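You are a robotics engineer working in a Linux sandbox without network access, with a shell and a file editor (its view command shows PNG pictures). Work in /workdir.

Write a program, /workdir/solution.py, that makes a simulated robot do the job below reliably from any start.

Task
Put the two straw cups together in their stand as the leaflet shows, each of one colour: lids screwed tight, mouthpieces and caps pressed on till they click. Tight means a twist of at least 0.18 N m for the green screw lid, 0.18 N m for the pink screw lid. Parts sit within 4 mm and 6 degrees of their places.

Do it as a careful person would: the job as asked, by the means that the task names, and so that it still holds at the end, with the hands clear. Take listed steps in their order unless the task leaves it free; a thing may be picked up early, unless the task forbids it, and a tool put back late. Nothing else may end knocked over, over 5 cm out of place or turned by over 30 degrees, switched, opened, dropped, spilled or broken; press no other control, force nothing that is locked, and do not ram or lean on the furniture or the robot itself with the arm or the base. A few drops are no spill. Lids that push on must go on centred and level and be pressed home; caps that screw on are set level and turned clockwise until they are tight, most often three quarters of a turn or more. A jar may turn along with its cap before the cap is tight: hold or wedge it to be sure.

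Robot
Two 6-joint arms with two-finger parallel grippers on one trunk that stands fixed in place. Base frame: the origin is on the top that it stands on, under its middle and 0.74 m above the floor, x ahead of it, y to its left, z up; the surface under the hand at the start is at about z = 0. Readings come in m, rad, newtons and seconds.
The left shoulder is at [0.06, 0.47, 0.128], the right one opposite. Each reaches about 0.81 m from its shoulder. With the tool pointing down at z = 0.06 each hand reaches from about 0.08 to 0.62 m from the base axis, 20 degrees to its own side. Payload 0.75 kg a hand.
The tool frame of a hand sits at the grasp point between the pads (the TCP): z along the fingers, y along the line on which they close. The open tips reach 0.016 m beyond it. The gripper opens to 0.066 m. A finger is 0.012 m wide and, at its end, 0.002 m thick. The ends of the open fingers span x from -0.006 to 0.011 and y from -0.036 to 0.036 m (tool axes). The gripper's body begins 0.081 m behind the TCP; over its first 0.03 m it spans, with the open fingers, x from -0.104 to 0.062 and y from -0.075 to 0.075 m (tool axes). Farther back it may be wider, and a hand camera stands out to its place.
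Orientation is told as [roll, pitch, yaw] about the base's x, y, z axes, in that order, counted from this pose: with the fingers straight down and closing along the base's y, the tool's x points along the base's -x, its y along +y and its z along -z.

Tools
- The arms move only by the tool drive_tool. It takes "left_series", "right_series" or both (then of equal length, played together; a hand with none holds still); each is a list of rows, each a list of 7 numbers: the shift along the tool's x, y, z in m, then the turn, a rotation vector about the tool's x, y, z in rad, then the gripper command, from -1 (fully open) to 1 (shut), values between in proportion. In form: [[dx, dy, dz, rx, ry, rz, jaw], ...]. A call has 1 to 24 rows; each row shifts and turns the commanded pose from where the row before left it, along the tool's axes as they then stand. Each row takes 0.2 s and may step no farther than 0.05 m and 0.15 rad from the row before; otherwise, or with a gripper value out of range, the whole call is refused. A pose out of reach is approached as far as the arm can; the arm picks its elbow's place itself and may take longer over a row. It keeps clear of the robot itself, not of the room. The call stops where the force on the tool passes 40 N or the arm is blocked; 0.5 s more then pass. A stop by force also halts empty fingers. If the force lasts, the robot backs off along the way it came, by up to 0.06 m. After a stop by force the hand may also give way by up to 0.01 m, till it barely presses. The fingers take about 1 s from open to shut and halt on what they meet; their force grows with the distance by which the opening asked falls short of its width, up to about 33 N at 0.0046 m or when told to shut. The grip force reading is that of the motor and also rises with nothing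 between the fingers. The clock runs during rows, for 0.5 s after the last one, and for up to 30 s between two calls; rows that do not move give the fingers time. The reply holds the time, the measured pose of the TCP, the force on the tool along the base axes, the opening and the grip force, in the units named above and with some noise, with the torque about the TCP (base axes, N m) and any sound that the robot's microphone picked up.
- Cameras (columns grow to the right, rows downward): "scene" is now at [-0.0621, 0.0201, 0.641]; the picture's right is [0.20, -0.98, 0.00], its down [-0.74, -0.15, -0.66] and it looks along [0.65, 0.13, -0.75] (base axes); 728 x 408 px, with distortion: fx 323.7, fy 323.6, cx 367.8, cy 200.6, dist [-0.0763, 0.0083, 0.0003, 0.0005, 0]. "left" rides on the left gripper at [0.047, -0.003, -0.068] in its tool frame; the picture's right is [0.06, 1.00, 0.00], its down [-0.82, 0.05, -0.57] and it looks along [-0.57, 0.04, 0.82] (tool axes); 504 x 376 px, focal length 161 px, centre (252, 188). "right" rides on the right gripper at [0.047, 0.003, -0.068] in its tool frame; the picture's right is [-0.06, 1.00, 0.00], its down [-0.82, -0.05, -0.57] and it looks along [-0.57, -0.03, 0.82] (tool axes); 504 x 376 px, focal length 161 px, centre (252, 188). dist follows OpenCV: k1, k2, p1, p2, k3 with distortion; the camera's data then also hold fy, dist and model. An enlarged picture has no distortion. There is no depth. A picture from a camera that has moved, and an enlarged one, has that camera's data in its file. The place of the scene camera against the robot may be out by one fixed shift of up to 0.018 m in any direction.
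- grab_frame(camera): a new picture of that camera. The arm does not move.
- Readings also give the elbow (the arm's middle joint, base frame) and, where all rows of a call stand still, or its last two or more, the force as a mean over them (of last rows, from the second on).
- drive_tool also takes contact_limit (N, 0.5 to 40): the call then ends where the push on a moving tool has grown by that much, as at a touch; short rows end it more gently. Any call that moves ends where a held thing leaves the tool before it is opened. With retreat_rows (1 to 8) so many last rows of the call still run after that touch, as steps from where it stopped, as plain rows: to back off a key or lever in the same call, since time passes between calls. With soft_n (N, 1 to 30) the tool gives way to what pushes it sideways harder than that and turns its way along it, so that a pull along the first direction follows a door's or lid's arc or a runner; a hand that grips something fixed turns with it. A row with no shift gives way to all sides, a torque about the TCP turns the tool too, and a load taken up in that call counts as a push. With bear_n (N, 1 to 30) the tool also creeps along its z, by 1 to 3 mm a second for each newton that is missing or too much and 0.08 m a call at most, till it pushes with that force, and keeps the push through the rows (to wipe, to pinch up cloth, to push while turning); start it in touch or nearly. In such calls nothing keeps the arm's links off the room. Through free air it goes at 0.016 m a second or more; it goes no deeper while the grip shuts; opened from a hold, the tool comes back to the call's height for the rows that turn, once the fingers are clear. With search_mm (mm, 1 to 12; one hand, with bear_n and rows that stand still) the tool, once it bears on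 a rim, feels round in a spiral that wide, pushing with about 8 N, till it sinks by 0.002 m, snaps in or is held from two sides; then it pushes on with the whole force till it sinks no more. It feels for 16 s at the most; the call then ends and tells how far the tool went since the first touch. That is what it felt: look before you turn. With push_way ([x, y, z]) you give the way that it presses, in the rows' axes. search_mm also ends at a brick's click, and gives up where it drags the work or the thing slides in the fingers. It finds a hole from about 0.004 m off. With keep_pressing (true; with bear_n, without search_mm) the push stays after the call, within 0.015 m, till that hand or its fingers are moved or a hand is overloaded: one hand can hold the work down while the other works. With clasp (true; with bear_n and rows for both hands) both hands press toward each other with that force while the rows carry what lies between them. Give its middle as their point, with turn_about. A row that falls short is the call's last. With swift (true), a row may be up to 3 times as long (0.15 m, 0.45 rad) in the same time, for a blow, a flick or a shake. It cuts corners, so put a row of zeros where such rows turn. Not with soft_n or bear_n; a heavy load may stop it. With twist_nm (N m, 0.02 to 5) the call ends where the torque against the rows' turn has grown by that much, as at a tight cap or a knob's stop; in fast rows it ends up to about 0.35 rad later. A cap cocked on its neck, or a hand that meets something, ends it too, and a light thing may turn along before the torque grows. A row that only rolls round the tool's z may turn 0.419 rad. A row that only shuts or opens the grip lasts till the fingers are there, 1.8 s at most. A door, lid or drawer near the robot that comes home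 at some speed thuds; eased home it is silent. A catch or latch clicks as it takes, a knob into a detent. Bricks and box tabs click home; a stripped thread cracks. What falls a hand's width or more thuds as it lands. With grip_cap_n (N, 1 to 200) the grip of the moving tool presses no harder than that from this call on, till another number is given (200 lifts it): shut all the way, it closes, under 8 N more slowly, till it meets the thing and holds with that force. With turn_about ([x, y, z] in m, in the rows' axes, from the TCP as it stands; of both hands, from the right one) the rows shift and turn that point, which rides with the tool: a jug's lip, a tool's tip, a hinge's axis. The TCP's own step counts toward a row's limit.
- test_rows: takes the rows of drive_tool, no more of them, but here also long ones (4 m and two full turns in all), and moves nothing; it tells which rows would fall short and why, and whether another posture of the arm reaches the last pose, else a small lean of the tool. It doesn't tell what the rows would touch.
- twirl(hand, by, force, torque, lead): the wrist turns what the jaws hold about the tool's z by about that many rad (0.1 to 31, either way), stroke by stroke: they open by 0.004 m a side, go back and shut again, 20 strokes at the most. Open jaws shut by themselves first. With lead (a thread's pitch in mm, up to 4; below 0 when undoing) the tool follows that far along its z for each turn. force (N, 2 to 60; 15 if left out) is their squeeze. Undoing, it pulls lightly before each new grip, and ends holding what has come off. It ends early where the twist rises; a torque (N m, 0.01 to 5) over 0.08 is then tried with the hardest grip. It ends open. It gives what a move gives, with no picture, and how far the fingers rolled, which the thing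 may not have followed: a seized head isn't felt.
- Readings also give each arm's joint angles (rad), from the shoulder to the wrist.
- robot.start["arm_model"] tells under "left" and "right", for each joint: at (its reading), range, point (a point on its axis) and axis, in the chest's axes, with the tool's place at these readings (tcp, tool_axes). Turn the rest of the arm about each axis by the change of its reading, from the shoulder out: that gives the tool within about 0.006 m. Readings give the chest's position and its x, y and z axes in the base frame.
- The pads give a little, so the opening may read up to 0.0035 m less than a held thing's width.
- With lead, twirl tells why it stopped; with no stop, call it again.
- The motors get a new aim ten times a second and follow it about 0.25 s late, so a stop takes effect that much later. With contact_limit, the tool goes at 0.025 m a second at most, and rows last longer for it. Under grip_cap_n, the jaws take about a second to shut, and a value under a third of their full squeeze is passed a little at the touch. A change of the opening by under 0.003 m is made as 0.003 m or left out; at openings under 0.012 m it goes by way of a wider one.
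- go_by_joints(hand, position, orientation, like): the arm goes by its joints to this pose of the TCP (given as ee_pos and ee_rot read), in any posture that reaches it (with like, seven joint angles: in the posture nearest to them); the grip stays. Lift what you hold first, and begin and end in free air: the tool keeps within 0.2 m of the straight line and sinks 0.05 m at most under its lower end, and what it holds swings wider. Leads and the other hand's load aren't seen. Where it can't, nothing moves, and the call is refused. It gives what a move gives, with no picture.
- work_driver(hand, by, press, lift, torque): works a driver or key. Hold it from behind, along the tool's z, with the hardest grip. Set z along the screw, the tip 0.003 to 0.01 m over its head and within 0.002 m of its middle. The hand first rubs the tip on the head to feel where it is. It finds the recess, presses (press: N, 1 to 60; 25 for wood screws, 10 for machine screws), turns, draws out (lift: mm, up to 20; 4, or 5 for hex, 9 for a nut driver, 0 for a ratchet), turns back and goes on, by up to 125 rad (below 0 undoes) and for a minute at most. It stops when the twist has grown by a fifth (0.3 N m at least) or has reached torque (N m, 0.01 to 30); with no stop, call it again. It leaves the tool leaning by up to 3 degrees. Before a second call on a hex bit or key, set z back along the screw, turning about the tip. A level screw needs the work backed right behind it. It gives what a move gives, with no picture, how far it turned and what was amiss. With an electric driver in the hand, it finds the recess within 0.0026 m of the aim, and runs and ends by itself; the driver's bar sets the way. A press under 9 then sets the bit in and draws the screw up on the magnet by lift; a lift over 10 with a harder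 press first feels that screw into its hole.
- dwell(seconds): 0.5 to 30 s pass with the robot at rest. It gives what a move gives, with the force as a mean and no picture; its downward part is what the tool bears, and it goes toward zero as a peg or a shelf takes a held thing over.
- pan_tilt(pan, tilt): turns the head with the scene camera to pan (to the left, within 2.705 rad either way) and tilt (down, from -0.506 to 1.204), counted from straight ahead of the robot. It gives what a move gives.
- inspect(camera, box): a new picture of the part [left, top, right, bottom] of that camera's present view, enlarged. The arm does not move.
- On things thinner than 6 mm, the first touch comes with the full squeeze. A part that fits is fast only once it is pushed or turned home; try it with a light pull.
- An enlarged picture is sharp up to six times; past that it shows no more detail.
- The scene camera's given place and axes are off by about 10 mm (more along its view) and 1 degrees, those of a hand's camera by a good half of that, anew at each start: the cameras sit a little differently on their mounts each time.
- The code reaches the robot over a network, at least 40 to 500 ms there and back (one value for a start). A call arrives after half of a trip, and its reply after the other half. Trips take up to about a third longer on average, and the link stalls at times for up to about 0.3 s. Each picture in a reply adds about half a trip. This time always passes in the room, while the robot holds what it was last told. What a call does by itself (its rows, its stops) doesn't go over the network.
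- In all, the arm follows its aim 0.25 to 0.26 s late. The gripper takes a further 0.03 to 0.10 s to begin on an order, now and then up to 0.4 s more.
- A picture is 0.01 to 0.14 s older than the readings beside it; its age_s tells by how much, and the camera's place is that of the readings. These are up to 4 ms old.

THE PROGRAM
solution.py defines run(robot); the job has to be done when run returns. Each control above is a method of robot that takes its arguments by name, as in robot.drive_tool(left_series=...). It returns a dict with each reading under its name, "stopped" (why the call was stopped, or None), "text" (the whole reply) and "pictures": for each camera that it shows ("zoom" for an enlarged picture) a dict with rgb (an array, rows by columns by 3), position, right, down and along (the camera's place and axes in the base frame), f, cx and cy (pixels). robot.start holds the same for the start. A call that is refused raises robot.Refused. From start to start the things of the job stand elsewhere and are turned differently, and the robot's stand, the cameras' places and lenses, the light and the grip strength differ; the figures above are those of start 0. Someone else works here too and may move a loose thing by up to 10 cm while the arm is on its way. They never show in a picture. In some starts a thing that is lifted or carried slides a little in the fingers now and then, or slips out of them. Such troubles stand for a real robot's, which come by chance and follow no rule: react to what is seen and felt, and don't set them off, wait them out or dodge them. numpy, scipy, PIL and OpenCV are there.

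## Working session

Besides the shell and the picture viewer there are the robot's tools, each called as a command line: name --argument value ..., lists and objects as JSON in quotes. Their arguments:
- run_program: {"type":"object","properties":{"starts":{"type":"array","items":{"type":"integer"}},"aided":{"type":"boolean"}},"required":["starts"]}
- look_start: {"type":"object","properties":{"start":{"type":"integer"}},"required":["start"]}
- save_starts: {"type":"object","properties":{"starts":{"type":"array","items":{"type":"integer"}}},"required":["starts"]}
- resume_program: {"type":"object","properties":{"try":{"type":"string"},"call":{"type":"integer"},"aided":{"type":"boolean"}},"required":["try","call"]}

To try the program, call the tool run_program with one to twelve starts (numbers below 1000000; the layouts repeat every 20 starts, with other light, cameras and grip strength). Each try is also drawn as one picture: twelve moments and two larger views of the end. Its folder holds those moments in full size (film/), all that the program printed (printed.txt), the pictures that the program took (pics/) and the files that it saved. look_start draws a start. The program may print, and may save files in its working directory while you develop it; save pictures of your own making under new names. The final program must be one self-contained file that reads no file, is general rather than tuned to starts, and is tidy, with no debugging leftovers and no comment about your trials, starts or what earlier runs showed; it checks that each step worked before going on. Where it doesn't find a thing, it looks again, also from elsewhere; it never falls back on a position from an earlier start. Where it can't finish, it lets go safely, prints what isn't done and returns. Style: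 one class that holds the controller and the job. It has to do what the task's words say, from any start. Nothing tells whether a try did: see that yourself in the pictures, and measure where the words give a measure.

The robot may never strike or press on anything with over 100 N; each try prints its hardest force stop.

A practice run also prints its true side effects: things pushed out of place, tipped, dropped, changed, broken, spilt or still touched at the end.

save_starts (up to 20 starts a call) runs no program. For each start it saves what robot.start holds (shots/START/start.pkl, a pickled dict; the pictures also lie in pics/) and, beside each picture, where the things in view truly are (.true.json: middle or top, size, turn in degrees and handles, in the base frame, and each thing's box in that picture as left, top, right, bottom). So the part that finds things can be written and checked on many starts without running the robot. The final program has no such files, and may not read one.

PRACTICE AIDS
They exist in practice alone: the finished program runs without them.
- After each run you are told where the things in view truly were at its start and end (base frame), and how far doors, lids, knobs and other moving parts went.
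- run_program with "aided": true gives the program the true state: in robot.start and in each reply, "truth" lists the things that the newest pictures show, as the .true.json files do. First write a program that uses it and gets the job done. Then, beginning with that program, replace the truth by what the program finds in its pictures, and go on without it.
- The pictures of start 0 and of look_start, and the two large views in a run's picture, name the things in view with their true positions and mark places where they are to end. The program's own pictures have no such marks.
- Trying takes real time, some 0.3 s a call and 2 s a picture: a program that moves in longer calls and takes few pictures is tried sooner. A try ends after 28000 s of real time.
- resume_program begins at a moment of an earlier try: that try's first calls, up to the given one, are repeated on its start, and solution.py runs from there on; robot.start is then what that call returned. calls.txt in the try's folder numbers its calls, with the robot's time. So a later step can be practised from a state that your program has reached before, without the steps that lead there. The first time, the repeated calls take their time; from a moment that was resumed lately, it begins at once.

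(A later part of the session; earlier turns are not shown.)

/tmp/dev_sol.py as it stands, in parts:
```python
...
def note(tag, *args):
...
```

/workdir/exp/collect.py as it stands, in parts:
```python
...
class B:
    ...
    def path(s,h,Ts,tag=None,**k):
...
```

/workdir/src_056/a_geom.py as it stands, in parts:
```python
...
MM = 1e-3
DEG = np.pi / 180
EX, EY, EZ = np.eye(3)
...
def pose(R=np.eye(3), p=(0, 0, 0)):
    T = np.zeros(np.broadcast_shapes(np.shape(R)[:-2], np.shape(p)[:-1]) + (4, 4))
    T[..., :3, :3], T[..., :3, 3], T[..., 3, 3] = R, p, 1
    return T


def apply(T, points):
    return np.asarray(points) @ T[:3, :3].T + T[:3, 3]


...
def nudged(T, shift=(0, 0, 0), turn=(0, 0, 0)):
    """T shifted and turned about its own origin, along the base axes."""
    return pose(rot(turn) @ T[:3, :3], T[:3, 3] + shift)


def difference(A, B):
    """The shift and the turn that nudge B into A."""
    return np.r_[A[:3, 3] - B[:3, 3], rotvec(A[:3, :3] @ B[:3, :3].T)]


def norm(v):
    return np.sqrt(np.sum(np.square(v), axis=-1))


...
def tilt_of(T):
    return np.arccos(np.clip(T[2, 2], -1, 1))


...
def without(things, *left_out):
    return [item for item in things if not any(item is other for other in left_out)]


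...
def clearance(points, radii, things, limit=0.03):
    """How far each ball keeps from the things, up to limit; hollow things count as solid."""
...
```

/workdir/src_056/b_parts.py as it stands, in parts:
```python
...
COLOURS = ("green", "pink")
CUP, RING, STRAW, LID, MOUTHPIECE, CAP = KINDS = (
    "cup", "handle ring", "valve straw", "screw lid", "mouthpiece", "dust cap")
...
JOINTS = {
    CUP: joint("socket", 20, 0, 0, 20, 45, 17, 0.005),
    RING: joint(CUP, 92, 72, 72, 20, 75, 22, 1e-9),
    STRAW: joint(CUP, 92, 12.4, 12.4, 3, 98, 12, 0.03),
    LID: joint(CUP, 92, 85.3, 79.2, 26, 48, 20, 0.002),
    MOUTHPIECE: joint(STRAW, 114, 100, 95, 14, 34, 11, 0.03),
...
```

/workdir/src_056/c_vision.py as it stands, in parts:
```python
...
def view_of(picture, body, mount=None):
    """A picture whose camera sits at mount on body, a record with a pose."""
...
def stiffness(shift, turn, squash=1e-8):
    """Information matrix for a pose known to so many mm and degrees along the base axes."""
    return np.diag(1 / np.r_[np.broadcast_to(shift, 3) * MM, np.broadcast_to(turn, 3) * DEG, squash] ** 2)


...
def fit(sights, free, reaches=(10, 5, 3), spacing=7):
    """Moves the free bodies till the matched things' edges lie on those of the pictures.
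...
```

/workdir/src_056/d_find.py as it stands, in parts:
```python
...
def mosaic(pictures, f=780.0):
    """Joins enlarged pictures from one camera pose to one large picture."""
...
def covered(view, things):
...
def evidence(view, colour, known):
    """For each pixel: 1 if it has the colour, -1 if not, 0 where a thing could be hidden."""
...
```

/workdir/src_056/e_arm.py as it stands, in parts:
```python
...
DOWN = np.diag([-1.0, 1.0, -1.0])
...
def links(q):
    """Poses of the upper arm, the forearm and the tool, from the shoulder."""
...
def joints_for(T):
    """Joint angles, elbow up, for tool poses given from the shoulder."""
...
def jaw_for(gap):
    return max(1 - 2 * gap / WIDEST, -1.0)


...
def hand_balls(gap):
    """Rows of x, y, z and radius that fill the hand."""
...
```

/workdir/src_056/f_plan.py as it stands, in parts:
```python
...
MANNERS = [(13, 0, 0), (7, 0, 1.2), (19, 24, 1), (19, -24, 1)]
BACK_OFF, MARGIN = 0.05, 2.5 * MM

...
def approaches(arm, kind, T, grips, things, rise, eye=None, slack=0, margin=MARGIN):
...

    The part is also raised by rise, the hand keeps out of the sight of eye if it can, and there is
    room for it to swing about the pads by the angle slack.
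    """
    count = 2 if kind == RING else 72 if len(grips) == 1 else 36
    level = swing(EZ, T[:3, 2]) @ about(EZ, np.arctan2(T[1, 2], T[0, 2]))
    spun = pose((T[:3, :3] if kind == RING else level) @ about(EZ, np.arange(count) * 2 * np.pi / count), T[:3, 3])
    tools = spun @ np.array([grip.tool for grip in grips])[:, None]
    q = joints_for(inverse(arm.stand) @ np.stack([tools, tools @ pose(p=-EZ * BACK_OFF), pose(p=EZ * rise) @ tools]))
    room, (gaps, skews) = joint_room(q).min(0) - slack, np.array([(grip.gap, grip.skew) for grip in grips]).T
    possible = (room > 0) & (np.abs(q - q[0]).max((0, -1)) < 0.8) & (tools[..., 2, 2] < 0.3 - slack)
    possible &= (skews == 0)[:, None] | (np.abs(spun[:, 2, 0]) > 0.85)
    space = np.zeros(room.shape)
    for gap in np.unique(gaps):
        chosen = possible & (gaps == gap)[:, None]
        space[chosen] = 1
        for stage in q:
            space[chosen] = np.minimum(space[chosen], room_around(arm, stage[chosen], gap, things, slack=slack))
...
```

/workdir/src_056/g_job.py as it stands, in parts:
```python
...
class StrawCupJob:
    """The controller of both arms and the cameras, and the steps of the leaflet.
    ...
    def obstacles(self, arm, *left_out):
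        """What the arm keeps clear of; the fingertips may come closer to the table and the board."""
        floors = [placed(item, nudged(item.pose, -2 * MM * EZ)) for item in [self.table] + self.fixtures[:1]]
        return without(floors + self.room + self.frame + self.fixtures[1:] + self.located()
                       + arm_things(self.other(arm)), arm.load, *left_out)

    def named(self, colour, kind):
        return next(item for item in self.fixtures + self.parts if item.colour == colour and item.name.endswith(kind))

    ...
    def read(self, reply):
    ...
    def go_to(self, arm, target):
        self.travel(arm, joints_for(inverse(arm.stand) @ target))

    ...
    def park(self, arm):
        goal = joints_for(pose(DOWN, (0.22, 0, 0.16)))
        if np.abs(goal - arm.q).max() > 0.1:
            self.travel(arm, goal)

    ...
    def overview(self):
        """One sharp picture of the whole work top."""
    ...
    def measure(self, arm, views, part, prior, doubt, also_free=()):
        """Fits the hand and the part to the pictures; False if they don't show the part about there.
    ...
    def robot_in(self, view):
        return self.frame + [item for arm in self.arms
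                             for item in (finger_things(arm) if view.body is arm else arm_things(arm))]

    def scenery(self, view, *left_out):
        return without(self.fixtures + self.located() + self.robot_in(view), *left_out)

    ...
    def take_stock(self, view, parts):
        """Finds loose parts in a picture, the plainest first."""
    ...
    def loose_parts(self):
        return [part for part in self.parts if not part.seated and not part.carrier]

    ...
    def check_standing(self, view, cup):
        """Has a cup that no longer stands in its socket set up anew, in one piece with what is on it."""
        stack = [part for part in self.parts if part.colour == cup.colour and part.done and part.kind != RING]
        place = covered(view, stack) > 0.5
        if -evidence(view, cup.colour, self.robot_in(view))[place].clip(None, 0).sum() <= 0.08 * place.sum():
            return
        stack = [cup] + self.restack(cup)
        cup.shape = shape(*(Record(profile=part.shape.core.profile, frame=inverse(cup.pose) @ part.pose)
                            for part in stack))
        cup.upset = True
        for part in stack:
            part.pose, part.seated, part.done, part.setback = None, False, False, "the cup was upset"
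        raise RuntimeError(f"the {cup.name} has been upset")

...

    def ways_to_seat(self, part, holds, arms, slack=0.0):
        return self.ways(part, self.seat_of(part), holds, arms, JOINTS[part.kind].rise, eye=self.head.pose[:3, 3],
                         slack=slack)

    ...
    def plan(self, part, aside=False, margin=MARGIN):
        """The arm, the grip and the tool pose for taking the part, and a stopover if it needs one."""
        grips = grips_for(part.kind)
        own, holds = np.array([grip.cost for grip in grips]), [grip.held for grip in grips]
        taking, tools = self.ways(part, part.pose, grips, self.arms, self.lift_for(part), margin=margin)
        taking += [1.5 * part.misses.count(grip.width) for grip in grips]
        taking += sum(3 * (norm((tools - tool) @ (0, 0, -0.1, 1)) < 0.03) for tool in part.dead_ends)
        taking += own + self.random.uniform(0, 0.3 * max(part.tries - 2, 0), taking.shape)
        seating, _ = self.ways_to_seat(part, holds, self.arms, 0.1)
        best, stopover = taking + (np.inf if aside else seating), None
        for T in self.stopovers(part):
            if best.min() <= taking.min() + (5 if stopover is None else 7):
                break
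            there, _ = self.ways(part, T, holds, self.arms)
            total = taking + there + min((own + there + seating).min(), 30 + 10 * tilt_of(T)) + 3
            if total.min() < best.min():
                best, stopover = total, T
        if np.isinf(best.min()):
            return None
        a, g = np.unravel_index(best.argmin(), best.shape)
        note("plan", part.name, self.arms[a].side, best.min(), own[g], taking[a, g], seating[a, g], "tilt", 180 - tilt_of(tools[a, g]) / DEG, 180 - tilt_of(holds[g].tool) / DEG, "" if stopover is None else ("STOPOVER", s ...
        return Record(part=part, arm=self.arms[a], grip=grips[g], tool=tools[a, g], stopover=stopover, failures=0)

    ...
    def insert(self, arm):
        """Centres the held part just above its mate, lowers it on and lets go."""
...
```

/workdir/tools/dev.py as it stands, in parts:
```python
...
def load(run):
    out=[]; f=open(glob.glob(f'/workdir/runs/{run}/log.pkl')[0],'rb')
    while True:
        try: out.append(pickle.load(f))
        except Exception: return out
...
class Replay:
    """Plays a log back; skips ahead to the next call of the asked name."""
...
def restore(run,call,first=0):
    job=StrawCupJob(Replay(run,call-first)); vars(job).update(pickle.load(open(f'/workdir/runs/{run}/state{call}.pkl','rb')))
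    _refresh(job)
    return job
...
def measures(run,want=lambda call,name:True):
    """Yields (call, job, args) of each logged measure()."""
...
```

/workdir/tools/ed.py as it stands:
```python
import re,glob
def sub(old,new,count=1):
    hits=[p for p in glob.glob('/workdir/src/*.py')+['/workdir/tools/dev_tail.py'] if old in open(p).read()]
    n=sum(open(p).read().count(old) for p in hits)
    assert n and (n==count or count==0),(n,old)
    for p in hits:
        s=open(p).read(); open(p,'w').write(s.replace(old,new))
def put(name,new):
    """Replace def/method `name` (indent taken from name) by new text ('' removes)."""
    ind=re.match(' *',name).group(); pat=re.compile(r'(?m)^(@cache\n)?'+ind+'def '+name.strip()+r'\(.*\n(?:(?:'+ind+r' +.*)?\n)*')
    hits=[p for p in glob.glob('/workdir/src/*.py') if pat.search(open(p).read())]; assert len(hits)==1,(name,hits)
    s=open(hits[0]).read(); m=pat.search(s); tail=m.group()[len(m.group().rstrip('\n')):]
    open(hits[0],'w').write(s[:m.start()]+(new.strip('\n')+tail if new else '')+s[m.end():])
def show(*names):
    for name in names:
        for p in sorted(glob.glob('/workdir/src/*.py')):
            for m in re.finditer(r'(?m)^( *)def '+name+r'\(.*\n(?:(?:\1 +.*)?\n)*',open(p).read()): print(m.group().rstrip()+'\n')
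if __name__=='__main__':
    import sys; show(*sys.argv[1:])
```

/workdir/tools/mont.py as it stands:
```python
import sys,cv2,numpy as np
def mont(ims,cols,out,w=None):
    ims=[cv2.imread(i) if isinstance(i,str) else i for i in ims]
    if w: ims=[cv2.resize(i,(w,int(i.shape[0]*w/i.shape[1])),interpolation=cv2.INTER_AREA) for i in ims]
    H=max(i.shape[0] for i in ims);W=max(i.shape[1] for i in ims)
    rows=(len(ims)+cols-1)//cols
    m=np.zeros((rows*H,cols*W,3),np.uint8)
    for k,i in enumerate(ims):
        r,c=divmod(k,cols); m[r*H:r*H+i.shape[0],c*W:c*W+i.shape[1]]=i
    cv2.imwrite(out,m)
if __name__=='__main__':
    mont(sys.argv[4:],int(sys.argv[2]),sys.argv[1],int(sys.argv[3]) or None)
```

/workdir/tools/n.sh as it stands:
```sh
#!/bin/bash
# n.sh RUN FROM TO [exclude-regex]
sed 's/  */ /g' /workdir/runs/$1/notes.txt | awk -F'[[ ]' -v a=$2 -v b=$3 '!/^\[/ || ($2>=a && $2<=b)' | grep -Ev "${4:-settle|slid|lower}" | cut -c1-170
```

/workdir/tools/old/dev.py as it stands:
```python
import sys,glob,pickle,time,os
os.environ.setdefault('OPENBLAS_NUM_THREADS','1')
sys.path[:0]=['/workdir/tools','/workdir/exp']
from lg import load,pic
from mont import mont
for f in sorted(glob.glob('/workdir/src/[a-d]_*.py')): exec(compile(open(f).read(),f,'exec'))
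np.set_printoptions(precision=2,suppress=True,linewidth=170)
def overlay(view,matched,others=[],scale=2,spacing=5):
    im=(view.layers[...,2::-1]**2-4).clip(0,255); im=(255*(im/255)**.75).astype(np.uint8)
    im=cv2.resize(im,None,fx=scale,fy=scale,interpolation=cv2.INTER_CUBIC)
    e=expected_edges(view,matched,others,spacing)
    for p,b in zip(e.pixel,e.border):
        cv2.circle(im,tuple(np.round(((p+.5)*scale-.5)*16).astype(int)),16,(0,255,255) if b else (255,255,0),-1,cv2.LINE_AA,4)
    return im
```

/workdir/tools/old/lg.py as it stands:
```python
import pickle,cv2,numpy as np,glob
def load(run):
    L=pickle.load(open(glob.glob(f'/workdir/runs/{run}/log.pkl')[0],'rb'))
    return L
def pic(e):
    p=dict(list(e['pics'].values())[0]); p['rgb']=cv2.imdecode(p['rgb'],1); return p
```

```bash
cd /workdir; cp -r src src_058; cd tools; cat > t61.py <<'E'
"""lean of each stack in every logged survey"""
from dev import *
import dev,re
dev.note=lambda *a:None
def leans(j,view):
    out=[]
    for col in COLOURS:
        stack=[p for p in j.parts if p.colour==col and p.done]
        if not stack: continue
        body=Record(pose=stack[0].pose); copies=[Record(**{**vars(i),'carrier':body}) for i in stack]
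        fit([(view,copies,j.scenery(view,*stack))],[(body,stiffness(1.5,(5,5,2)))],(22,14,8,4,3))
        place=covered(view,[x for x in stack if x.kind!=RING])>.5
        lack=-evidence(view,col,j.robot_in(view))[place].clip(None,0).sum()/place.sum()
        out.append((round(float(tilt_of(body.pose)/DEG),1),col[0],len(stack),round(float(sum(c.match.count for c in copies)/sum(c.match.total for c in copies)),2),round(float(lack),3)))
    return out
if sys.argv[1]=='608':
    from t60 import *
    for c,st in ((585,587),(670,666),(725,666),(763,666),(814,666)):
        j=restore('058_start608',st); k=restore('058_start608',49)
        for a in j.arms:
            a.base=a.stand; a.q=joints_for(pose(DOWN,(0.22,0,0.16))); a.pose=a.base@links(a.q)[2]
        view=view_of(mosaic([pic(c+i) for i in range(4)]),j.head); t=time.time(); print(c,leans(j,view),time.time()-t)
    sys.exit()
for d in sorted(sum((glob.glob('/workdir/runs/'+g) for g in sys.argv[1:]),[])):
    run=os.path.basename(d); lines=open(d+'/notes.txt').read().split('\n'); last=None; out=[]
    R=Replay(run)
    for l in lines:
        if 'checkpoint' in l: last=int(l.split()[0][1:])
        if '  stand ' in l:
            c=int(l.split()[0][1:]); R.i=c-4
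            j=StrawCupJob(R); vars(j).update(pickle.load(open(f'{d}/state{last}.pkl','rb')))
            k=c
            while 'left_ee_pos' not in R.L[k][2]: k-=1
            for a in j.arms: a.base=a.stand
            j.read(R.L[k][2]); view=j.overview()
            out+=[(*x,c) for x in leans(j,view)]
    print(run[-3:],len(out),*sorted(out)[-3:],flush=True)
E
python3 t61.py 608; (timeout 550 python3 t61.py '056_*' > /tmp/l1.txt 2>&1 &) ; timeout 520 python3 t61.py '055_*' '058_*' > /tmp/l2.txt 2>&1; cat /tmp/l1.txt /tmp/l2.txt
```

```text
585 [(1.4, 'g', 4, 0.78, 0.005), (0.3, 'p', 4, 0.97, 0.008)] 0.16188716888427734
670 [(1.5, 'g', 5, 0.81, 0.005), (9.2, 'p', 4, 0.43, 0.078)] 0.15806055068969727
725 [(1.5, 'g', 5, 0.8, 0.005), (12.8, 'p', 4, 0.92, 0.067)] 0.17881250381469727
763 [(1.4, 'g', 5, 0.77, 0.005), (12.5, 'p', 4, 0.92, 0.065)] 0.1655125617980957
814 [(1.4, 'g', 5, 0.79, 0.005), (0.1, 'p', 4, 0.95, 0.006)] 0.16223597526550293
509 25 (0.8, 'g', 1, 0.93, 0.009, 166) (1.4, 'p', 1, 0.94, 0.003, 166) (1.4, 'p', 1, 0.97, 0.003, 224)
510 23 (0.7, 'g', 5, 0.9, 0.006, 686) (0.9, 'g', 1, 0.88, 0.008, 104) (0.9, 'g', 1, 0.89, 0.008, 156)
511 23 (0.5, 'p', 5, 0.91, 0.001, 905) (0.6, 'g', 3, 0.94, 0.005, 313) (0.6, 'g', 3, 0.95, 0.005, 364)
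512 23 (1.3, 'g', 4, 0.91, 0.006, 581) (1.3, 'g', 6, 0.93, 0.005, 822) (1.3, 'g', 6, 0.93, 0.005, 892)
513 25 (0.7, 'p', 5, 0.93, 0.001, 777) (0.7, 'p', 5, 0.94, 0.0, 854) (0.9, 'p', 5, 0.93, -0.0, 917)
514 23 (0.7, 'g', 6, 0.94, 0.025, 915) (0.8, 'g', 1, 0.98, 0.043, 172) (0.9, 'g', 1, 0.98, 0.045, 121)
515 23 (1.4, 'g', 4, 0.93, 0.007, 603) (1.8, 'g', 6, 0.88, 0.004, 834) (1.8, 'g', 6, 0.89, 0.004, 902)
516 25 (0.5, 'g', 1, 0.95, 0.01, 168) (0.5, 'g', 1, 0.97, 0.01, 104) (0.5, 'p', 1, 0.92, 0.003, 218)
517 23 (0.5, 'g', 4, 0.89, 0.003, 562) (0.5, 'g', 5, 0.88, 0.003, 639) (0.5, 'g', 5, 0.89, 0.003, 717)
518 27 (0.5, 'g', 5, 0.93, 0.004, 801) (0.5, 'g', 6, 0.94, 0.008, 867) (0.5, 'g', 6, 0.94, 0.008, 933)
519 23 (0.8, 'p', 5, 0.97, 0.006, 790) (0.8, 'p', 5, 0.97, 0.006, 868) (0.9, 'p', 5, 0.97, 0.017, 944)
500 25 (0.8, 'p', 5, 0.9, 0.002, 893) (1.0, 'g', 1, 0.92, 0.008, 105) (1.1, 'g', 1, 0.89, 0.008, 165)
501 23 (0.4, 'p', 2, 0.99, 0.001, 298) (0.4, 'p', 2, 0.99, 0.001, 346) (0.5, 'p', 1, 0.92, 0.002, 171)
502 23 (0.3, 'p', 2, 0.97, 0.0, 327) (0.4, 'p', 1, 0.91, 0.001, 226) (0.5, 'p', 1, 0.91, 0.002, 173)
503 25 (0.7, 'g', 4, 0.94, 0.006, 510) (0.7, 'p', 1, 0.92, 0.002, 168) (0.8, 'p', 1, 0.94, 0.002, 219)
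504 25 (0.8, 'g', 1, 0.96, 0.009, 173) (0.8, 'g', 6, 0.92, 0.006, 913) (0.8, 'g', 6, 0.93, 0.007, 846)
505 23 (0.5, 'p', 2, 0.98, 0.001, 338) (0.5, 'p', 5, 0.91, 0.002, 921) (0.6, 'p', 1, 0.96, 0.002, 182)
506 25 (0.8, 'p', 1, 0.89, 0.001, 219) (0.9, 'g', 1, 0.93, 0.007, 113) (0.9, 'g', 1, 0.95, 0.008, 168)
507 23 (0.5, 'p', 5, 0.98, 0.006, 904) (0.6, 'p', 4, 0.95, 0.005, 608) (0.6, 'p', 4, 0.97, 0.004, 691)
508 23 (0.4, 'g', 3, 0.9, 0.002, 313) (0.4, 'g', 3, 0.9, 0.002, 357) (0.4, 'p', 5, 0.9, 0.002, 804)
509 9 (1.0, 'g', 1, 0.93, 0.009, 110) (1.2, 'p', 1, 0.95, 0.002, 220) (1.3, 'p', 1, 0.93, 0.002, 168)
607 23 (0.7, 'p', 1, 0.95, 0.002, 163) (0.7, 'p', 2, 0.97, 0.001, 314) (0.7, 'p', 2, 0.97, 0.002, 270)
608 25 (0.6, 'p', 5, 0.97, 0.001, 889) (0.7, 'g', 6, 0.95, 0.003, 811) (0.7, 'g', 6, 0.95, 0.003, 889)
```

```bash
cd /workdir/tools; python3 - <<'E'
from ed import *
put('    survey','''    def fitted_as_one(self, view, things, prior):
        """Copies of the things, moved together to where the picture shows them."""
        body = Record(pose=things[0].pose)
        copies = [Record(**{**vars(item), "carrier": body}) for item in things]
        fit([(view, copies, self.scenery(view, *things))], [(body, prior)], (22, 14, 8, 4, 3))
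        return copies

    def survey(self):
        """Looks at the whole top: whether the stand and the cups have moved, and where the loose parts are."""
        for arm in self.arms:
            self.park(arm)
        view = self.overview()
        stacked = [self.stand] + [self.named(colour, "socket") for colour in COLOURS] + [
            part for part in self.parts if part.seated]
        copies = self.fitted_as_one(view, stacked, stiffness((5, 5, 1e-3), (1e-3, 1e-3, 2)))
        note("  stand", difference(copies[0].pose, self.stand.pose) / np.repeat([MM, DEG], 3))
        if norm(difference(copies[0].pose, self.stand.pose) * (1, 1, 0, 0, 0, 0.07)) > 1.5 * MM:
            for item, copy in zip(stacked, copies):
                item.pose = copy.pose
        for part in self.parts:
            if part.kind == CUP and part.done:
                self.check_standing(view, part)
        self.take_stock(view, self.loose_parts())
''')
sub('''        stack = [part for part in self.parts if part.colour == cup.colour and part.done and part.kind != RING]
        place = covered(view, stack) > 0.5
        if -evidence(view, cup.colour, self.robot_in(view))[place].clip(None, 0).sum() <= 0.08 * place.sum():
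            return
''','''        stack = [part for part in self.parts if part.colour == cup.colour and part.done]
        place = covered(view, without(stack, self.named(cup.colour, RING))) > 0.5
        lacking = -evidence(view, cup.colour, self.robot_in(view))[place].clip(None, 0).mean()
        lean = tilt_of(self.fitted_as_one(view, stack, stiffness(1.5, (5, 5, 2)))[0].pose)
        note("  lean", cup.colour, lean / DEG, lacking)
        if lacking < 0.09 and lean < 4.5 * DEG:
            return
''')
sub('''    q = joints_for(inverse(arm.stand) @ np.stack([tools, tools @ pose(p=-EZ * BACK_OFF), pose(p=EZ * rise) @ tools]))
''','''    stages = [tools @ pose(p=-EZ * BACK_OFF * share) for share in (0, 1, 0.5)] + [pose(p=EZ * rise) @ tools]
    q = joints_for(inverse(arm.stand) @ np.stack(stages))
''')
E
python3 ed.py check_standing deliver
cat > t62.py <<'E'
"""room of the hand's body at the seat for each logged deliver, by slack"""
from dev import *
import dev
dev.note=lambda *a:None
for d in sorted(sum((glob.glob('/workdir/runs/'+g) for g in sys.argv[1:]),[])):
    run=os.path.basename(d)
    cs={int(l.split()[0][1:]) for l in open(d+'/notes.txt') if 'in hand' in l}
    for c,j,a in measures(run,lambda c,n:c in cs and 'cup' not in n):
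        arm=a[0]
        if not arm.load or arm.errand.stopover is not None: continue
        j.measure(*a); part=arm.load; gap=arm.errand.grip.held.gap
        holds=[Record(tool=inverse(arm.hold),gap=gap,skew=0)]; out=[]
        b=hand_balls(gap); b=b[b[:,2]<-0.03]
        for s in (0,0.05,0.1):
            cost,tools=j.ways_to_seat(part,holds,[arm],s)
            r=min(clearance(apply(tools[0,0]@pose(p=-EZ*k),b[:,:3]),b[:,3],j.obstacles(arm)).min() for k in np.linspace(0,.05,6))
            out.append((cost[0,0],r/MM))
        if out[0][1]<14 or not np.isfinite(out[1][0]): print(run[-3:],c,part.name,*['(%.2f %.0fmm)'%o for o in out],flush=True)
E
(timeout 550 python3 t62.py '056_*' > /tmp/l1.txt 2>&1 &) ; timeout 540 python3 t62.py '055_*' '058_*' > /tmp/l2.txt 2>&1; cat /tmp/l1.txt /tmp/l2.txt
```

```text
    def check_standing(self, view, cup):
        """Has a cup that no longer stands in its socket set up anew, in one piece with what is on it."""
        stack = [part for part in self.parts if part.colour == cup.colour and part.done]
        place = covered(view, without(stack, self.named(cup.colour, RING))) > 0.5
        lacking = -evidence(view, cup.colour, self.robot_in(view))[place].clip(None, 0).mean()
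        lean = tilt_of(self.fitted_as_one(view, stack, stiffness(1.5, (5, 5, 2)))[0].pose)
        note("  lean", cup.colour, lean / DEG, lacking)
        if lacking < 0.09 and lean < 4.5 * DEG:
            return
        stack = [cup] + self.restack(cup)
        cup.shape = shape(*(Record(profile=part.shape.core.profile, frame=inverse(cup.pose) @ part.pose)
                            for part in stack))
        cup.upset = True
        for part in stack:
            part.pose, part.seated, part.done, part.setback = None, False, False, "the cup was upset"
        raise RuntimeError(f"the {cup.name} has been upset")

    def deliver(self, arm):
        """Takes the held part to its seat if this grip allows that, else to a stopover."""
        self.look_at_load(arm)
        part, errand = arm.load, arm.errand
        holds = [Record(tool=inverse(arm.hold), gap=errand.grip.held.gap, skew=0)]
        cost, tools = self.ways_to_seat(part, holds, [arm])
        if np.isfinite(cost[0, 0]) and errand.stopover is None:
            self.go_to(arm, nudged(tools[0, 0], EZ * JOINTS[part.kind].rise))
            return self.insert(arm)
        spots = [T for T in (errand.stopover, *self.stopovers(part)) if T is not None]
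        for height, T in product((2 * MM, 0.014, 0.03), spots):
            cost, tools = self.ways(part, nudged(T, EZ * height), holds, [arm])
            if np.isfinite(cost[0, 0]):
                part.misses = []
                return self.put_down(arm, nudged(tools[0, 0], -EZ * 2 * MM))
        return self.put_back(arm)

509 605 green mouthpiece (0.77 8mm) (1.06 8mm) (1.35 24mm)
509 850 pink dust cap (0.87 9mm) (0.87 21mm) (0.88 24mm)
510 614 green mouthpiece (0.75 14mm) (0.75 14mm) (0.76 23mm)
510 697 pink mouthpiece (0.96 8mm) (0.97 15mm) (0.98 15mm)
511 767 green dust cap (1.82 8mm) (1.85 8mm) (1.89 15mm)
512 831 pink dust cap (1.14 14mm) (1.14 14mm) (1.16 17mm)
513 327 pink valve straw (0.65 11mm) (0.66 21mm) (0.66 21mm)
513 788 green dust cap (0.36 8mm) (0.37 15mm) (0.37 23mm)
514 617 green mouthpiece (1.08 11mm) (1.11 12mm) (1.14 18mm)
515 294 green valve straw (0.50 14mm) (0.50 14mm) (0.50 25mm)
515 621 green mouthpiece (0.68 7mm) (0.83 23mm) (0.86 24mm)
515 778 green dust cap (0.66 13mm) (0.66 13mm) (0.66 25mm)
515 844 pink dust cap (0.86 9mm) (0.87 17mm) (0.87 25mm)
516 866 pink dust cap (0.67 14mm) (0.67 14mm) (0.67 26mm)
517 168 green handle ring (0.27 12mm) (0.38 12mm) (0.55 12mm)
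517 310 pink valve straw (0.68 14mm) (0.68 14mm) (0.68 18mm)
517 573 green mouthpiece (0.82 5mm) (0.85 22mm) (0.87 24mm)
518 173 green handle ring (0.05 13mm) (0.06 13mm) (0.11 14mm)
518 283 green valve straw (1.27 8mm) (1.43 13mm) (1.65 13mm)
518 658 green mouthpiece (0.92 14mm) (0.92 14mm) (0.94 19mm)
519 636 green mouthpiece (0.74 10mm) (0.74 17mm) (0.75 22mm)
519 885 pink dust cap (0.36 11mm) (0.37 12mm) (0.74 15mm)
500 622 green mouthpiece (0.54 13mm) (0.54 13mm) (0.54 24mm)
500 691 pink mouthpiece (0.65 9mm) (0.65 21mm) (0.65 21mm)
501 710 pink mouthpiece (0.68 12mm) (0.68 22mm) (0.68 22mm)
501 785 green dust cap (0.48 9mm) (0.49 15mm) (0.50 23mm)
502 296 green valve straw (0.49 9mm) (0.50 20mm) (0.50 20mm)
502 624 green mouthpiece (1.05 12mm) (1.06 12mm) (1.11 12mm)
502 701 pink mouthpiece (0.86 10mm) (0.87 20mm) (0.87 20mm)
504 674 pink mouthpiece (0.52 8mm) (0.52 16mm) (0.52 25mm)
505 641 green mouthpiece (0.47 10mm) (0.47 15mm) (0.47 24mm)
506 328 pink valve straw (0.84 13mm) (0.84 13mm) (0.85 13mm)
506 690 pink mouthpiece (inf -14mm) (inf -14mm) (inf -14mm)
507 624 green mouthpiece (0.84 10mm) (0.88 10mm) (1.27 20mm)
507 847 pink dust cap (0.83 14mm) (0.83 24mm) (0.83 24mm)
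508 597 green mouthpiece (1.29 9mm) (1.32 16mm) (1.33 16mm)
508 820 pink dust cap (1.09 13mm) (1.09 19mm) (1.17 19mm)
607 607 green mouthpiece (0.87 13mm) (0.96 13mm) (1.21 22mm)
607 687 pink mouthpiece (0.86 11mm) (0.86 18mm) (0.86 18mm)
608 179 green handle ring (0.11 14mm) (0.11 14mm) (0.11 14mm)
608 606 green mouthpiece (1.27 12mm) (1.28 12mm) (1.30 17mm)
608 827 pink dust cap (1.09 13mm) (1.09 13mm) (1.12 20mm)
```

```bash
cd /workdir/tools; python3 - <<'E'
from ed import *
sub('''        cost, tools = self.ways_to_seat(part, holds, [arm])
        if np.isfinite(cost[0, 0]) and errand.stopover is None:
            self.go_to(arm, nudged(tools[0, 0], EZ * JOINTS[part.kind].rise))
            return self.insert(arm)
''','''        for slack in (SLACK, SLACK / 2, 0) if errand.stopover is None else ():
            cost, tools = self.ways_to_seat(part, holds, [arm], slack)
            if np.isfinite(cost[0, 0]):
                self.go_to(arm, nudged(tools[0, 0], EZ * JOINTS[part.kind].rise))
                return self.insert(arm)
''')
sub("def ways_to_seat(self, part, holds, arms, slack=0.0):","def ways_to_seat(self, part, holds, arms, slack):")
sub("self.ways_to_seat(part, holds, self.arms, 0.1)","self.ways_to_seat(part, holds, self.arms, SLACK)")
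sub("BACK_OFF, MARGIN = 0.05, 2.5 * MM","BACK_OFF, MARGIN, SLACK = 0.05, 2.5 * MM, 0.1")
E
cd ..; grep -n "ways_to_seat" src/*.py | cut -c1-150; cat exp/e9.py; cat build.py; sed -n 666,671p runs/057_start608/calls.txt; tools/n.sh 058_start608 660 671
```

```text
src/g_job.py:481:    def ways_to_seat(self, part, holds, arms, slack):
src/g_job.py:506:        seating, _ = self.ways_to_seat(part, holds, self.arms, SLACK)
src/g_job.py:608:            cost, tools = self.ways_to_seat(part, holds, [arm], slack)
def _experiment(job):
    job.read(job.robot._robot.start)
    for arm in job.arms:
        arm.order = nudged(links(arm.reading)[2], -EZ * 4 * MM); arm.jaw = jaw_for(arm.gap)
    first=job.next_part(); nxt=StrawCupJob.next_part
    StrawCupJob.next_part=lambda self: None if first.done or sum(p.tries for p in self.parts)>20 else nxt(self)
    job.run()
#!/usr/bin/env python3
"""build.py [final] [resume=RUN:CALL] [exp=FILE]"""
import sys,glob,re
a=dict(x.split('=') if '=' in x else (x,1) for x in sys.argv[1:])
s=''.join(open(f).read() for f in sorted(glob.glob('/workdir/src/[a-z]_*.py')))
if 'final' in a:
    s=re.sub(r'(?m)^ *(note|checkpoint)\(.*\n','',s)
else:
    r=a.get('resume'); p=r and '/workdir/runs/%s/state%s.pkl'%tuple(r.split(':'))
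    s='import os\nos.environ["OPENBLAS_NUM_THREADS"]="1"\n'+s+open('/workdir/tools/dev_tail.py').read()+f'\n_RESUME={p!r}\n'+(open(a['exp']).read() if 'exp' in a else '')
compile(s,'solution.py','exec'); open(a.get('out','/workdir/solution.py'),'w').write(s); print(s.count('\n'),'lines')
666 915.1 s drive_tool
667 917.1 s drive_tool
668 919.2 s drive_tool
669 923.0 s drive_tool
670 923.2 s inspect
671 923.5 s inspect
[660 o159] press [ 0.59 -0.24 0.71] (1.70 -1.40 8.60) 9.00
[661 o159] press [ 0.6 -0.06 1.72] (-0.10 0.60 9.90) 9.00
[662 o159] HEARD snap
[662 o159] press [ 0.56 -0.22 5.65] (1.30 -2.40 13.60) 9.00
[666 o159] checkpoint 923.50
[671 o159] stand [-0.22 0.05 -0. -0. -0. 0.04]
[671 o160] plan pink mouthpiece right 1.25 0.30 0.55 0.71 tilt 21.27 70.00 17.00 30.00 0
```

```bash
cd /workdir; cat > exp/e11.py <<'E'
def _experiment(job):
    for arm in job.arms: arm.base = arm.stand
    job.read(job.robot._robot.start)
    for arm in job.arms:
        arm.order = nudged(links(arm.reading)[2], -EZ * 4 * MM); arm.jaw = jaw_for(arm.gap)
    job.run()
E
./build.py resume=058_start608:666 exp=exp/e11.py
```

```text
2176 lines
```

resume_program --try "057_start608" --call 669 --aided true

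```text
start 608: the program ran to its end; ended at 1363 s after 332 calls; force stops 0; side effects: none; picture: runs/059_start608/film.png
truly, at the start (base frame, m): green cup middle [0.105, 0.144, 0.046], turned -148.0 degrees; green handle ring middle [0.446, 0.407, 0.024], turned -65.0 degrees; green valve straw middle [0.363, 0.434, 0.021], turned 6.0 degrees; pink cup middle [0.079, -0.113, 0.028], turned 87.0 degrees; pink handle ring middle [0.388, -0.235, 0.039], turned -90.0 degrees; pink valve straw middle [0.485, -0.253, 0.057], turned -62.0 degrees; green screw lid middle [0.287, 0.243, 0.023], turned 23.0 degrees; green mouthpiece middle [0.313, -0.128, 0.017], turned 143.0 degrees; green dust cap middle [0.427, 0.051, 0.031], turned 156.0 degrees; pink screw lid middle [0.225, -0.24, 0.023], turned -90.0 degrees; pink mouthpiece middle [0.205, -0.18, 0.017], turned 73.0 degrees; pink dust cap middle [0.404, -0.06, 0.031], turned 119.0 degrees; white cup stand middle [0.31, 0.05, 0.024], turned -90.0 degrees; straw cup board middle [0.31, 0.05, 0.044], turned -90.0 degrees; straw cup leaflet middle [0.59, 0.061, 0.133], turned -91.0 degrees
truly, at the end (base frame, m): green cup middle [0.309, 0.119, 0.065], turned -120.0 degrees; green handle ring middle [0.311, 0.119, 0.074], turned -91.0 degrees; pink cup middle [0.309, -0.019, 0.065], turned 155.0 degrees; pink handle ring middle [0.308, -0.019, 0.074], turned 89.0 degrees; green screw lid middle [0.309, 0.119, 0.111], turned -170.0 degrees; green dust cap middle [0.309, 0.119, 0.145], turned 24.0 degrees; pink screw lid middle [0.309, -0.019, 0.111], turned 174.0 degrees; pink mouthpiece middle [0.309, -0.019, 0.147], turned -70.0 degrees; pink dust cap middle [0.309, -0.019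, 0.145], turned -137.0 degrees; yellow t-shirt middle [0.285, 0.668, 0.032], its own corners (two of the hem, then the upper outer ends) [[0.29, 0.589, 0.001], [0.282, 0.661, 0.001], [0.384, 0.717, 0.001], [0.209, 0.613, 0.001]], the middle of its top edge [0.309, 0.752, 0.005], 21% lying open
Setback: the pink cup has been upset.
```

```bash
cd /workdir/tools; sed 's/  */ /g' ../runs/059_start608/notes.txt | grep -E "TROUBLE|lean|plan|HEARD|put down|tight|twist|handles|off pink mouth" | cut -c1-130 | head -70; sed -n 1798,1891p ../final_v3.py
```

```text
[670 o0] lean green 1.51 0.01
[670 o0] lean pink 8.99 0.08
[670 o0] TROUBLE the pink cup has been upset
[674 o0] lean green 1.54 0.01
[674 o1] plan pink cup right 0.03 0.00 0.03 0.00 tilt 15.56 0.00 52.00 65.00 0
[725 o15] handles -33.40 (-57 -55 -43 -36 -19 -6 3 8 4 -2 1 -1 -10 -22 45 45 45 -56)
[758 o21] handles 34.83 (-53 -53 -56 -51 -42 -39 27 27 -6 1 7 7 7 6 1 -5 -28 -49)
[760 o21] handles 0.57 (-33 -8 -4 -1 2 3 2 -1 -4 -21 -41 -44 -44 45 45 45 45 -42)
[769 o23] lean green 1.44 0.00
[769 o23] lean pink 0.45 0.00
[769 o24] plan pink mouthpiece right 1.25 0.30 0.55 0.70 tilt 21.30 70.00 17.00 30.00 0
[784 o30] off pink mouthpiece [ 0.99 -1.05 33.91] 0.87 34.09 mate [ -1.1 -69.2 31.34] 0.38
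[787 o32] off pink mouthpiece [ 1.24 0.35 25.81] 0.38 0.00 mate [ -1.28 -69.21 31.3 ] 0.43
[795 o34] off pink mouthpiece [ 0.52 0.05 17.52] 0.48 0.00 mate [ -1.34 -69.24 31.17] 0.47
[804 o36] off pink mouthpiece [-0.08 -0.41 9.12] 0.18 0.00 mate [ -1.6 -69.27 31.18] 0.48
[817 o38] off pink mouthpiece [-0.01 0.09 1.29] 1.05 0.00 mate [ -1.83 -68.79 31.19] 0.60
[820 o40] off pink mouthpiece [-0.18 0.09 1.6 ] 1.12 0.00 mate [ -1.48 -68.86 31.18] 0.49
[823 o42] off pink mouthpiece [-0.08 -0.04 1.39] 1.03 0.00 mate [ -1.35 -68.82 31.17] 0.43
[833 o42] HEARD snap
[842 o42] lean green 1.42 0.00
[842 o42] lean pink 0.45 0.00
[842 o43] plan green dust cap left 0.59 0.00 0.25 0.35 tilt 38.64 50.00 44.40 57.40 0
[908 o61] HEARD snap
[913 o61] handles -0.47 (44 44 -56 -54 -53 -55 -33 -16 3 5 6 7 6 5 -8 -35 -45 45)
[918 o61] lean green 0.88 0.01
[918 o61] lean pink 0.44 0.00
[918 o62] plan pink dust cap right 2.01 0.00 0.92 1.09 tilt 20.02 90.00 44.40 57.40 0
[985 o80] HEARD snap
[991 o80] handles -1.04 (46 46 -52 -50 -25 -13 0 5 3 3 -3 -2 -11 -35 -51 -54 -52 47)
[996 o80] lean green 0.85 0.01
[996 o80] lean pink 1.03 0.01
[997 o81] handles -0.54 (46 46 -54 -53 -53 -52 -30 -11 3 6 7 7 8 7 -5 -35 -45 45)
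[998 o81] handles -0.98 (46 46 -49 -49 -35 -13 3 3 4 4 1 2 -12 -33 -50 -51 -55 46)
    def press(self, arm, force, place):
        """Raises the downward push to so many newtons, or till something clicks, keeping the hand over its place."""
        for _ in range(24):
            if arm.push > force - 1 or self.clicked:
                break
            order = links(joints_for(arm.order) + np.clip(0.7 * (force - arm.push), 1, 4) * lead_for_push(arm.q))[2]
            self.play(arm, [nudged(order, (apply(place, PAD) - apply(arm.pose, PAD)) * (0.5, 0.5, 0))])

    def relax(self, arm):
        """Takes all strain off the joints, step by step so that the hand can't jump up."""
        slack, ceiling = difference(links(arm.reading)[2], arm.order), arm.pose[2, 3] + 5 * MM
        steps = 1 + int(norm(slack[:3]) / 0.012)
        for _ in range(steps):
            self.play(arm, [nudged(arm.order, *(slack * share / steps).reshape(2, 3)) for share in (0.5, 1)])
            if arm.pose[2, 3] > ceiling and arm.push < 5:
                arm.order = links(arm.reading)[2]
                break

    def roll(self, arm, angle, pitch=0.0):
        """Turns the hand clockwise, following a thread of that pitch."""
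        angles = np.linspace(0, angle, 2 + int(abs(angle) / 0.3))[1:]
        self.play(arm, [nudged(arm.order @ pose(about(EZ, a)), -EZ * pitch * a / 2 / np.pi) for a in angles])

    def find_handles(self, colour):
        """Finds how the ring is turned on its cup; returns the ring, or None if it isn't there."""
        ring = self.named(colour, RING)
        view = self.close_view(None, middle_of(ring), 0.08)
        trials = [placed(ring, nudged(ring.pose, turn=EZ * angle * DEG)) for angle in range(0, 180, 10)]
        for trial in trials:
            fit([(view, [trial], self.scenery(view, ring))], [(trial, stiffness(1, (0.2, 0.2, 6)))], (22, 12, 6, 4))
        best = max(trials, key=lambda trial: (trial.match.outline - 0.6) * trial.match.outer)
        if best.match.outline < 0.5:
            return None
        ring.pose = pose(best.pose[:3, :3], ring.pose[:3, 3])
        return ring

    def look_at_handles(self, colour):
        """The clockwise turn of the cup that would set its handles straight."""
        ring = self.find_handles(colour)
        if ring is None:
            raise RuntimeError(f"the {colour} handles aren't where they should be")
        return difference(ring.pose, self.seat_of(ring))[5]

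    def tighten(self, arm):
        """Turns on in small steps, pressing so that the cup doesn't turn along; True once the lid is tight."""
        place, force, twists = arm.pose, 22, [0, 0, 0, arm.twist]
        for _ in range(80):
            if max(np.mean(twists[-count:]) - TWIST_NOISE / count for count in (1, 2, 4)) >= TIGHT:
                return True
            if arm.q[5] > JOINT_HIGH[5] - 0.1:
                break
            force = force if twists[-1] < 0.12 else np.clip(force + 0.7, 25, 31)
            with suppress(RuntimeError):  # a stop by force only eases the push
                self.press(arm, force, place)
                self.roll(arm, 0.08 if twists[-1] < 0.12 else 0.04)
                twists.append(arm.twist)
        return False

    def straighten(self, arm, colour):
        """Turns the cup, which the hand holds from above, till its handles lie along the stand."""
        for _ in range(4):
            askew = self.look_at_handles(colour)
            if abs(askew) < 1.2 * DEG:
                break
            self.roll(arm, askew - np.pi * np.sign(askew) * (abs(arm.q[5] + askew) > JOINT_HIGH[5]))

    def screw_on(self, lid):
        """Runs the lid down its thread in strokes, tightens it, and turns the cup till the handles are straight."""
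        first, last = JOINT_LOW[5] + 0.1, JOINT_HIGH[5] - 0.05
        arm, lean = self.come_over(lid, first)
        loose = THREAD * np.clip(1.25 + self.off_seat(lid).above / JOINTS[LID].travel, 0, 1)
        for _ in range(4):
            self.bear_on(arm, lid, lean, first)
            self.set_gap(arm, 0)
            self.press(arm, 11, arm.pose)
            stroke = min(loose, last - first)
            self.roll(arm, stroke, PITCH)
            loose, lid.pose = loose - stroke, nudged(lid.pose, -EZ * PITCH * stroke / 2 / np.pi)
            lid.carrier = self.mate_of(lid)
            is_tight = self.tighten(arm)
            self.relax(arm)
            if is_tight:
                break
            self.set_gap(arm, BEARINGS[LID][1] * MM)
            self.slide(arm, nudged(arm.pose, EZ * 0.012), 0.3)
            self.roll(arm, first - arm.q[5])
            self.look_at_handles(lid.colour)
        else:
            raise RuntimeError(f"the {lid.name} doesn't get tight")
        self.straighten(arm, lid.colour)
        self.set_gap(arm, BEARINGS[LID][1] * MM)
        self.back_off(arm)
        if self.look_at_seat(arm, lid, 2).above > 1.5 * MM - JOINTS[LID].travel:
            raise RuntimeError(f"the {lid.name} hasn't gone down its thread")
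```

```bash
cd /workdir; ./build.py final; python3 tools/lint.py; cp solution.py final_v4.py; cp -r src src_059; diff final_v3.py final_v4.py | head -90
```

```text
2034 lines
unused def __init__
lift_for unused {'self'}
strain unused {'self'}
[]
1063c1063
< BACK_OFF, MARGIN = 0.05, 2.5 * MM
---
> BACK_OFF, MARGIN, SLACK = 0.05, 2.5 * MM, 0.1
1098c1098,1099
<     q = joints_for(inverse(arm.stand) @ np.stack([tools, tools @ pose(p=-EZ * BACK_OFF), pose(p=EZ * rise) @ tools]))
---
>     stages = [tools @ pose(p=-EZ * BACK_OFF * share) for share in (0, 1, 0.5)] + [pose(p=EZ * rise) @ tools]
>     q = joints_for(inverse(arm.stand) @ np.stack(stages))
1523a1525,1531
>     def fitted_as_one(self, view, things, prior):
>         """Copies of the things, moved together to where the picture shows them."""
>         body = Record(pose=things[0].pose)
>         copies = [Record(**{**vars(item), "carrier": body}) for item in things]
>         fit([(view, copies, self.scenery(view, *things))], [(body, prior)], (22, 14, 8, 4, 3))
>         return copies
> 
1531,1535c1539,1540
<         body = Record(pose=self.stand.pose)
<         copies = [Record(**{**vars(item), "carrier": body}) for item in stacked]
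<         fit([(view, copies, self.scenery(view, *stacked))], [(body, stiffness((5, 5, 1e-3), (1e-3, 1e-3, 2)))],
<             (22, 14, 8, 4, 3))
<         if norm(difference(body.pose, self.stand.pose) * (1, 1, 0, 0, 0, 0.07)) > 1.5 * MM:
---
>         copies = self.fitted_as_one(view, stacked, stiffness((5, 5, 1e-3), (1e-3, 1e-3, 2)))
>         if norm(difference(copies[0].pose, self.stand.pose) * (1, 1, 0, 0, 0, 0.07)) > 1.5 * MM:
1538,1539c1543,1545
<         for colour in COLOURS:
<             self.check_standing(view, self.named(colour, CUP))
---
>         for part in self.parts:
>             if part.kind == CUP and part.done:
>                 self.check_standing(view, part)
1544,1546c1550,1554
<         stack = [part for part in self.parts if part.colour == cup.colour and part.done and part.kind != RING]
<         place = covered(view, stack) > 0.5
<         if -evidence(view, cup.colour, self.robot_in(view))[place].clip(None, 0).sum() <= 0.08 * place.sum():
---
>         stack = [part for part in self.parts if part.colour == cup.colour and part.done]
>         place = covered(view, without(stack, self.named(cup.colour, RING))) > 0.5
>         lacking = -evidence(view, cup.colour, self.robot_in(view))[place].clip(None, 0).mean()
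>         lean = tilt_of(self.fitted_as_one(view, stack, stiffness(1.5, (5, 5, 2)))[0].pose)
>         if lacking < 0.09 and lean < 4.5 * DEG:
1581c1589
<     def ways_to_seat(self, part, holds, arms, slack=0.0):
---
>     def ways_to_seat(self, part, holds, arms, slack):
1606c1614
<         seating, _ = self.ways_to_seat(part, holds, self.arms, 0.1)
---
>         seating, _ = self.ways_to_seat(part, holds, self.arms, SLACK)
1702,1705c1710,1714
<         cost, tools = self.ways_to_seat(part, holds, [arm])
<         if np.isfinite(cost[0, 0]) and errand.stopover is None:
<             self.go_to(arm, nudged(tools[0, 0], EZ * JOINTS[part.kind].rise))
<             return self.insert(arm)
---
>         for slack in (SLACK, SLACK / 2, 0) if errand.stopover is None else ():
>             cost, tools = self.ways_to_seat(part, holds, [arm], slack)
>             if np.isfinite(cost[0, 0]):
>                 self.go_to(arm, nudged(tools[0, 0], EZ * JOINTS[part.kind].rise))
>                 return self.insert(arm)
```

```bash
cd /workdir; cmp solution.py final_v4.py && echo same; ls -d runs/* | tail -3
```

```text
same
runs/058_start607
runs/058_start608
runs/059_start608
```

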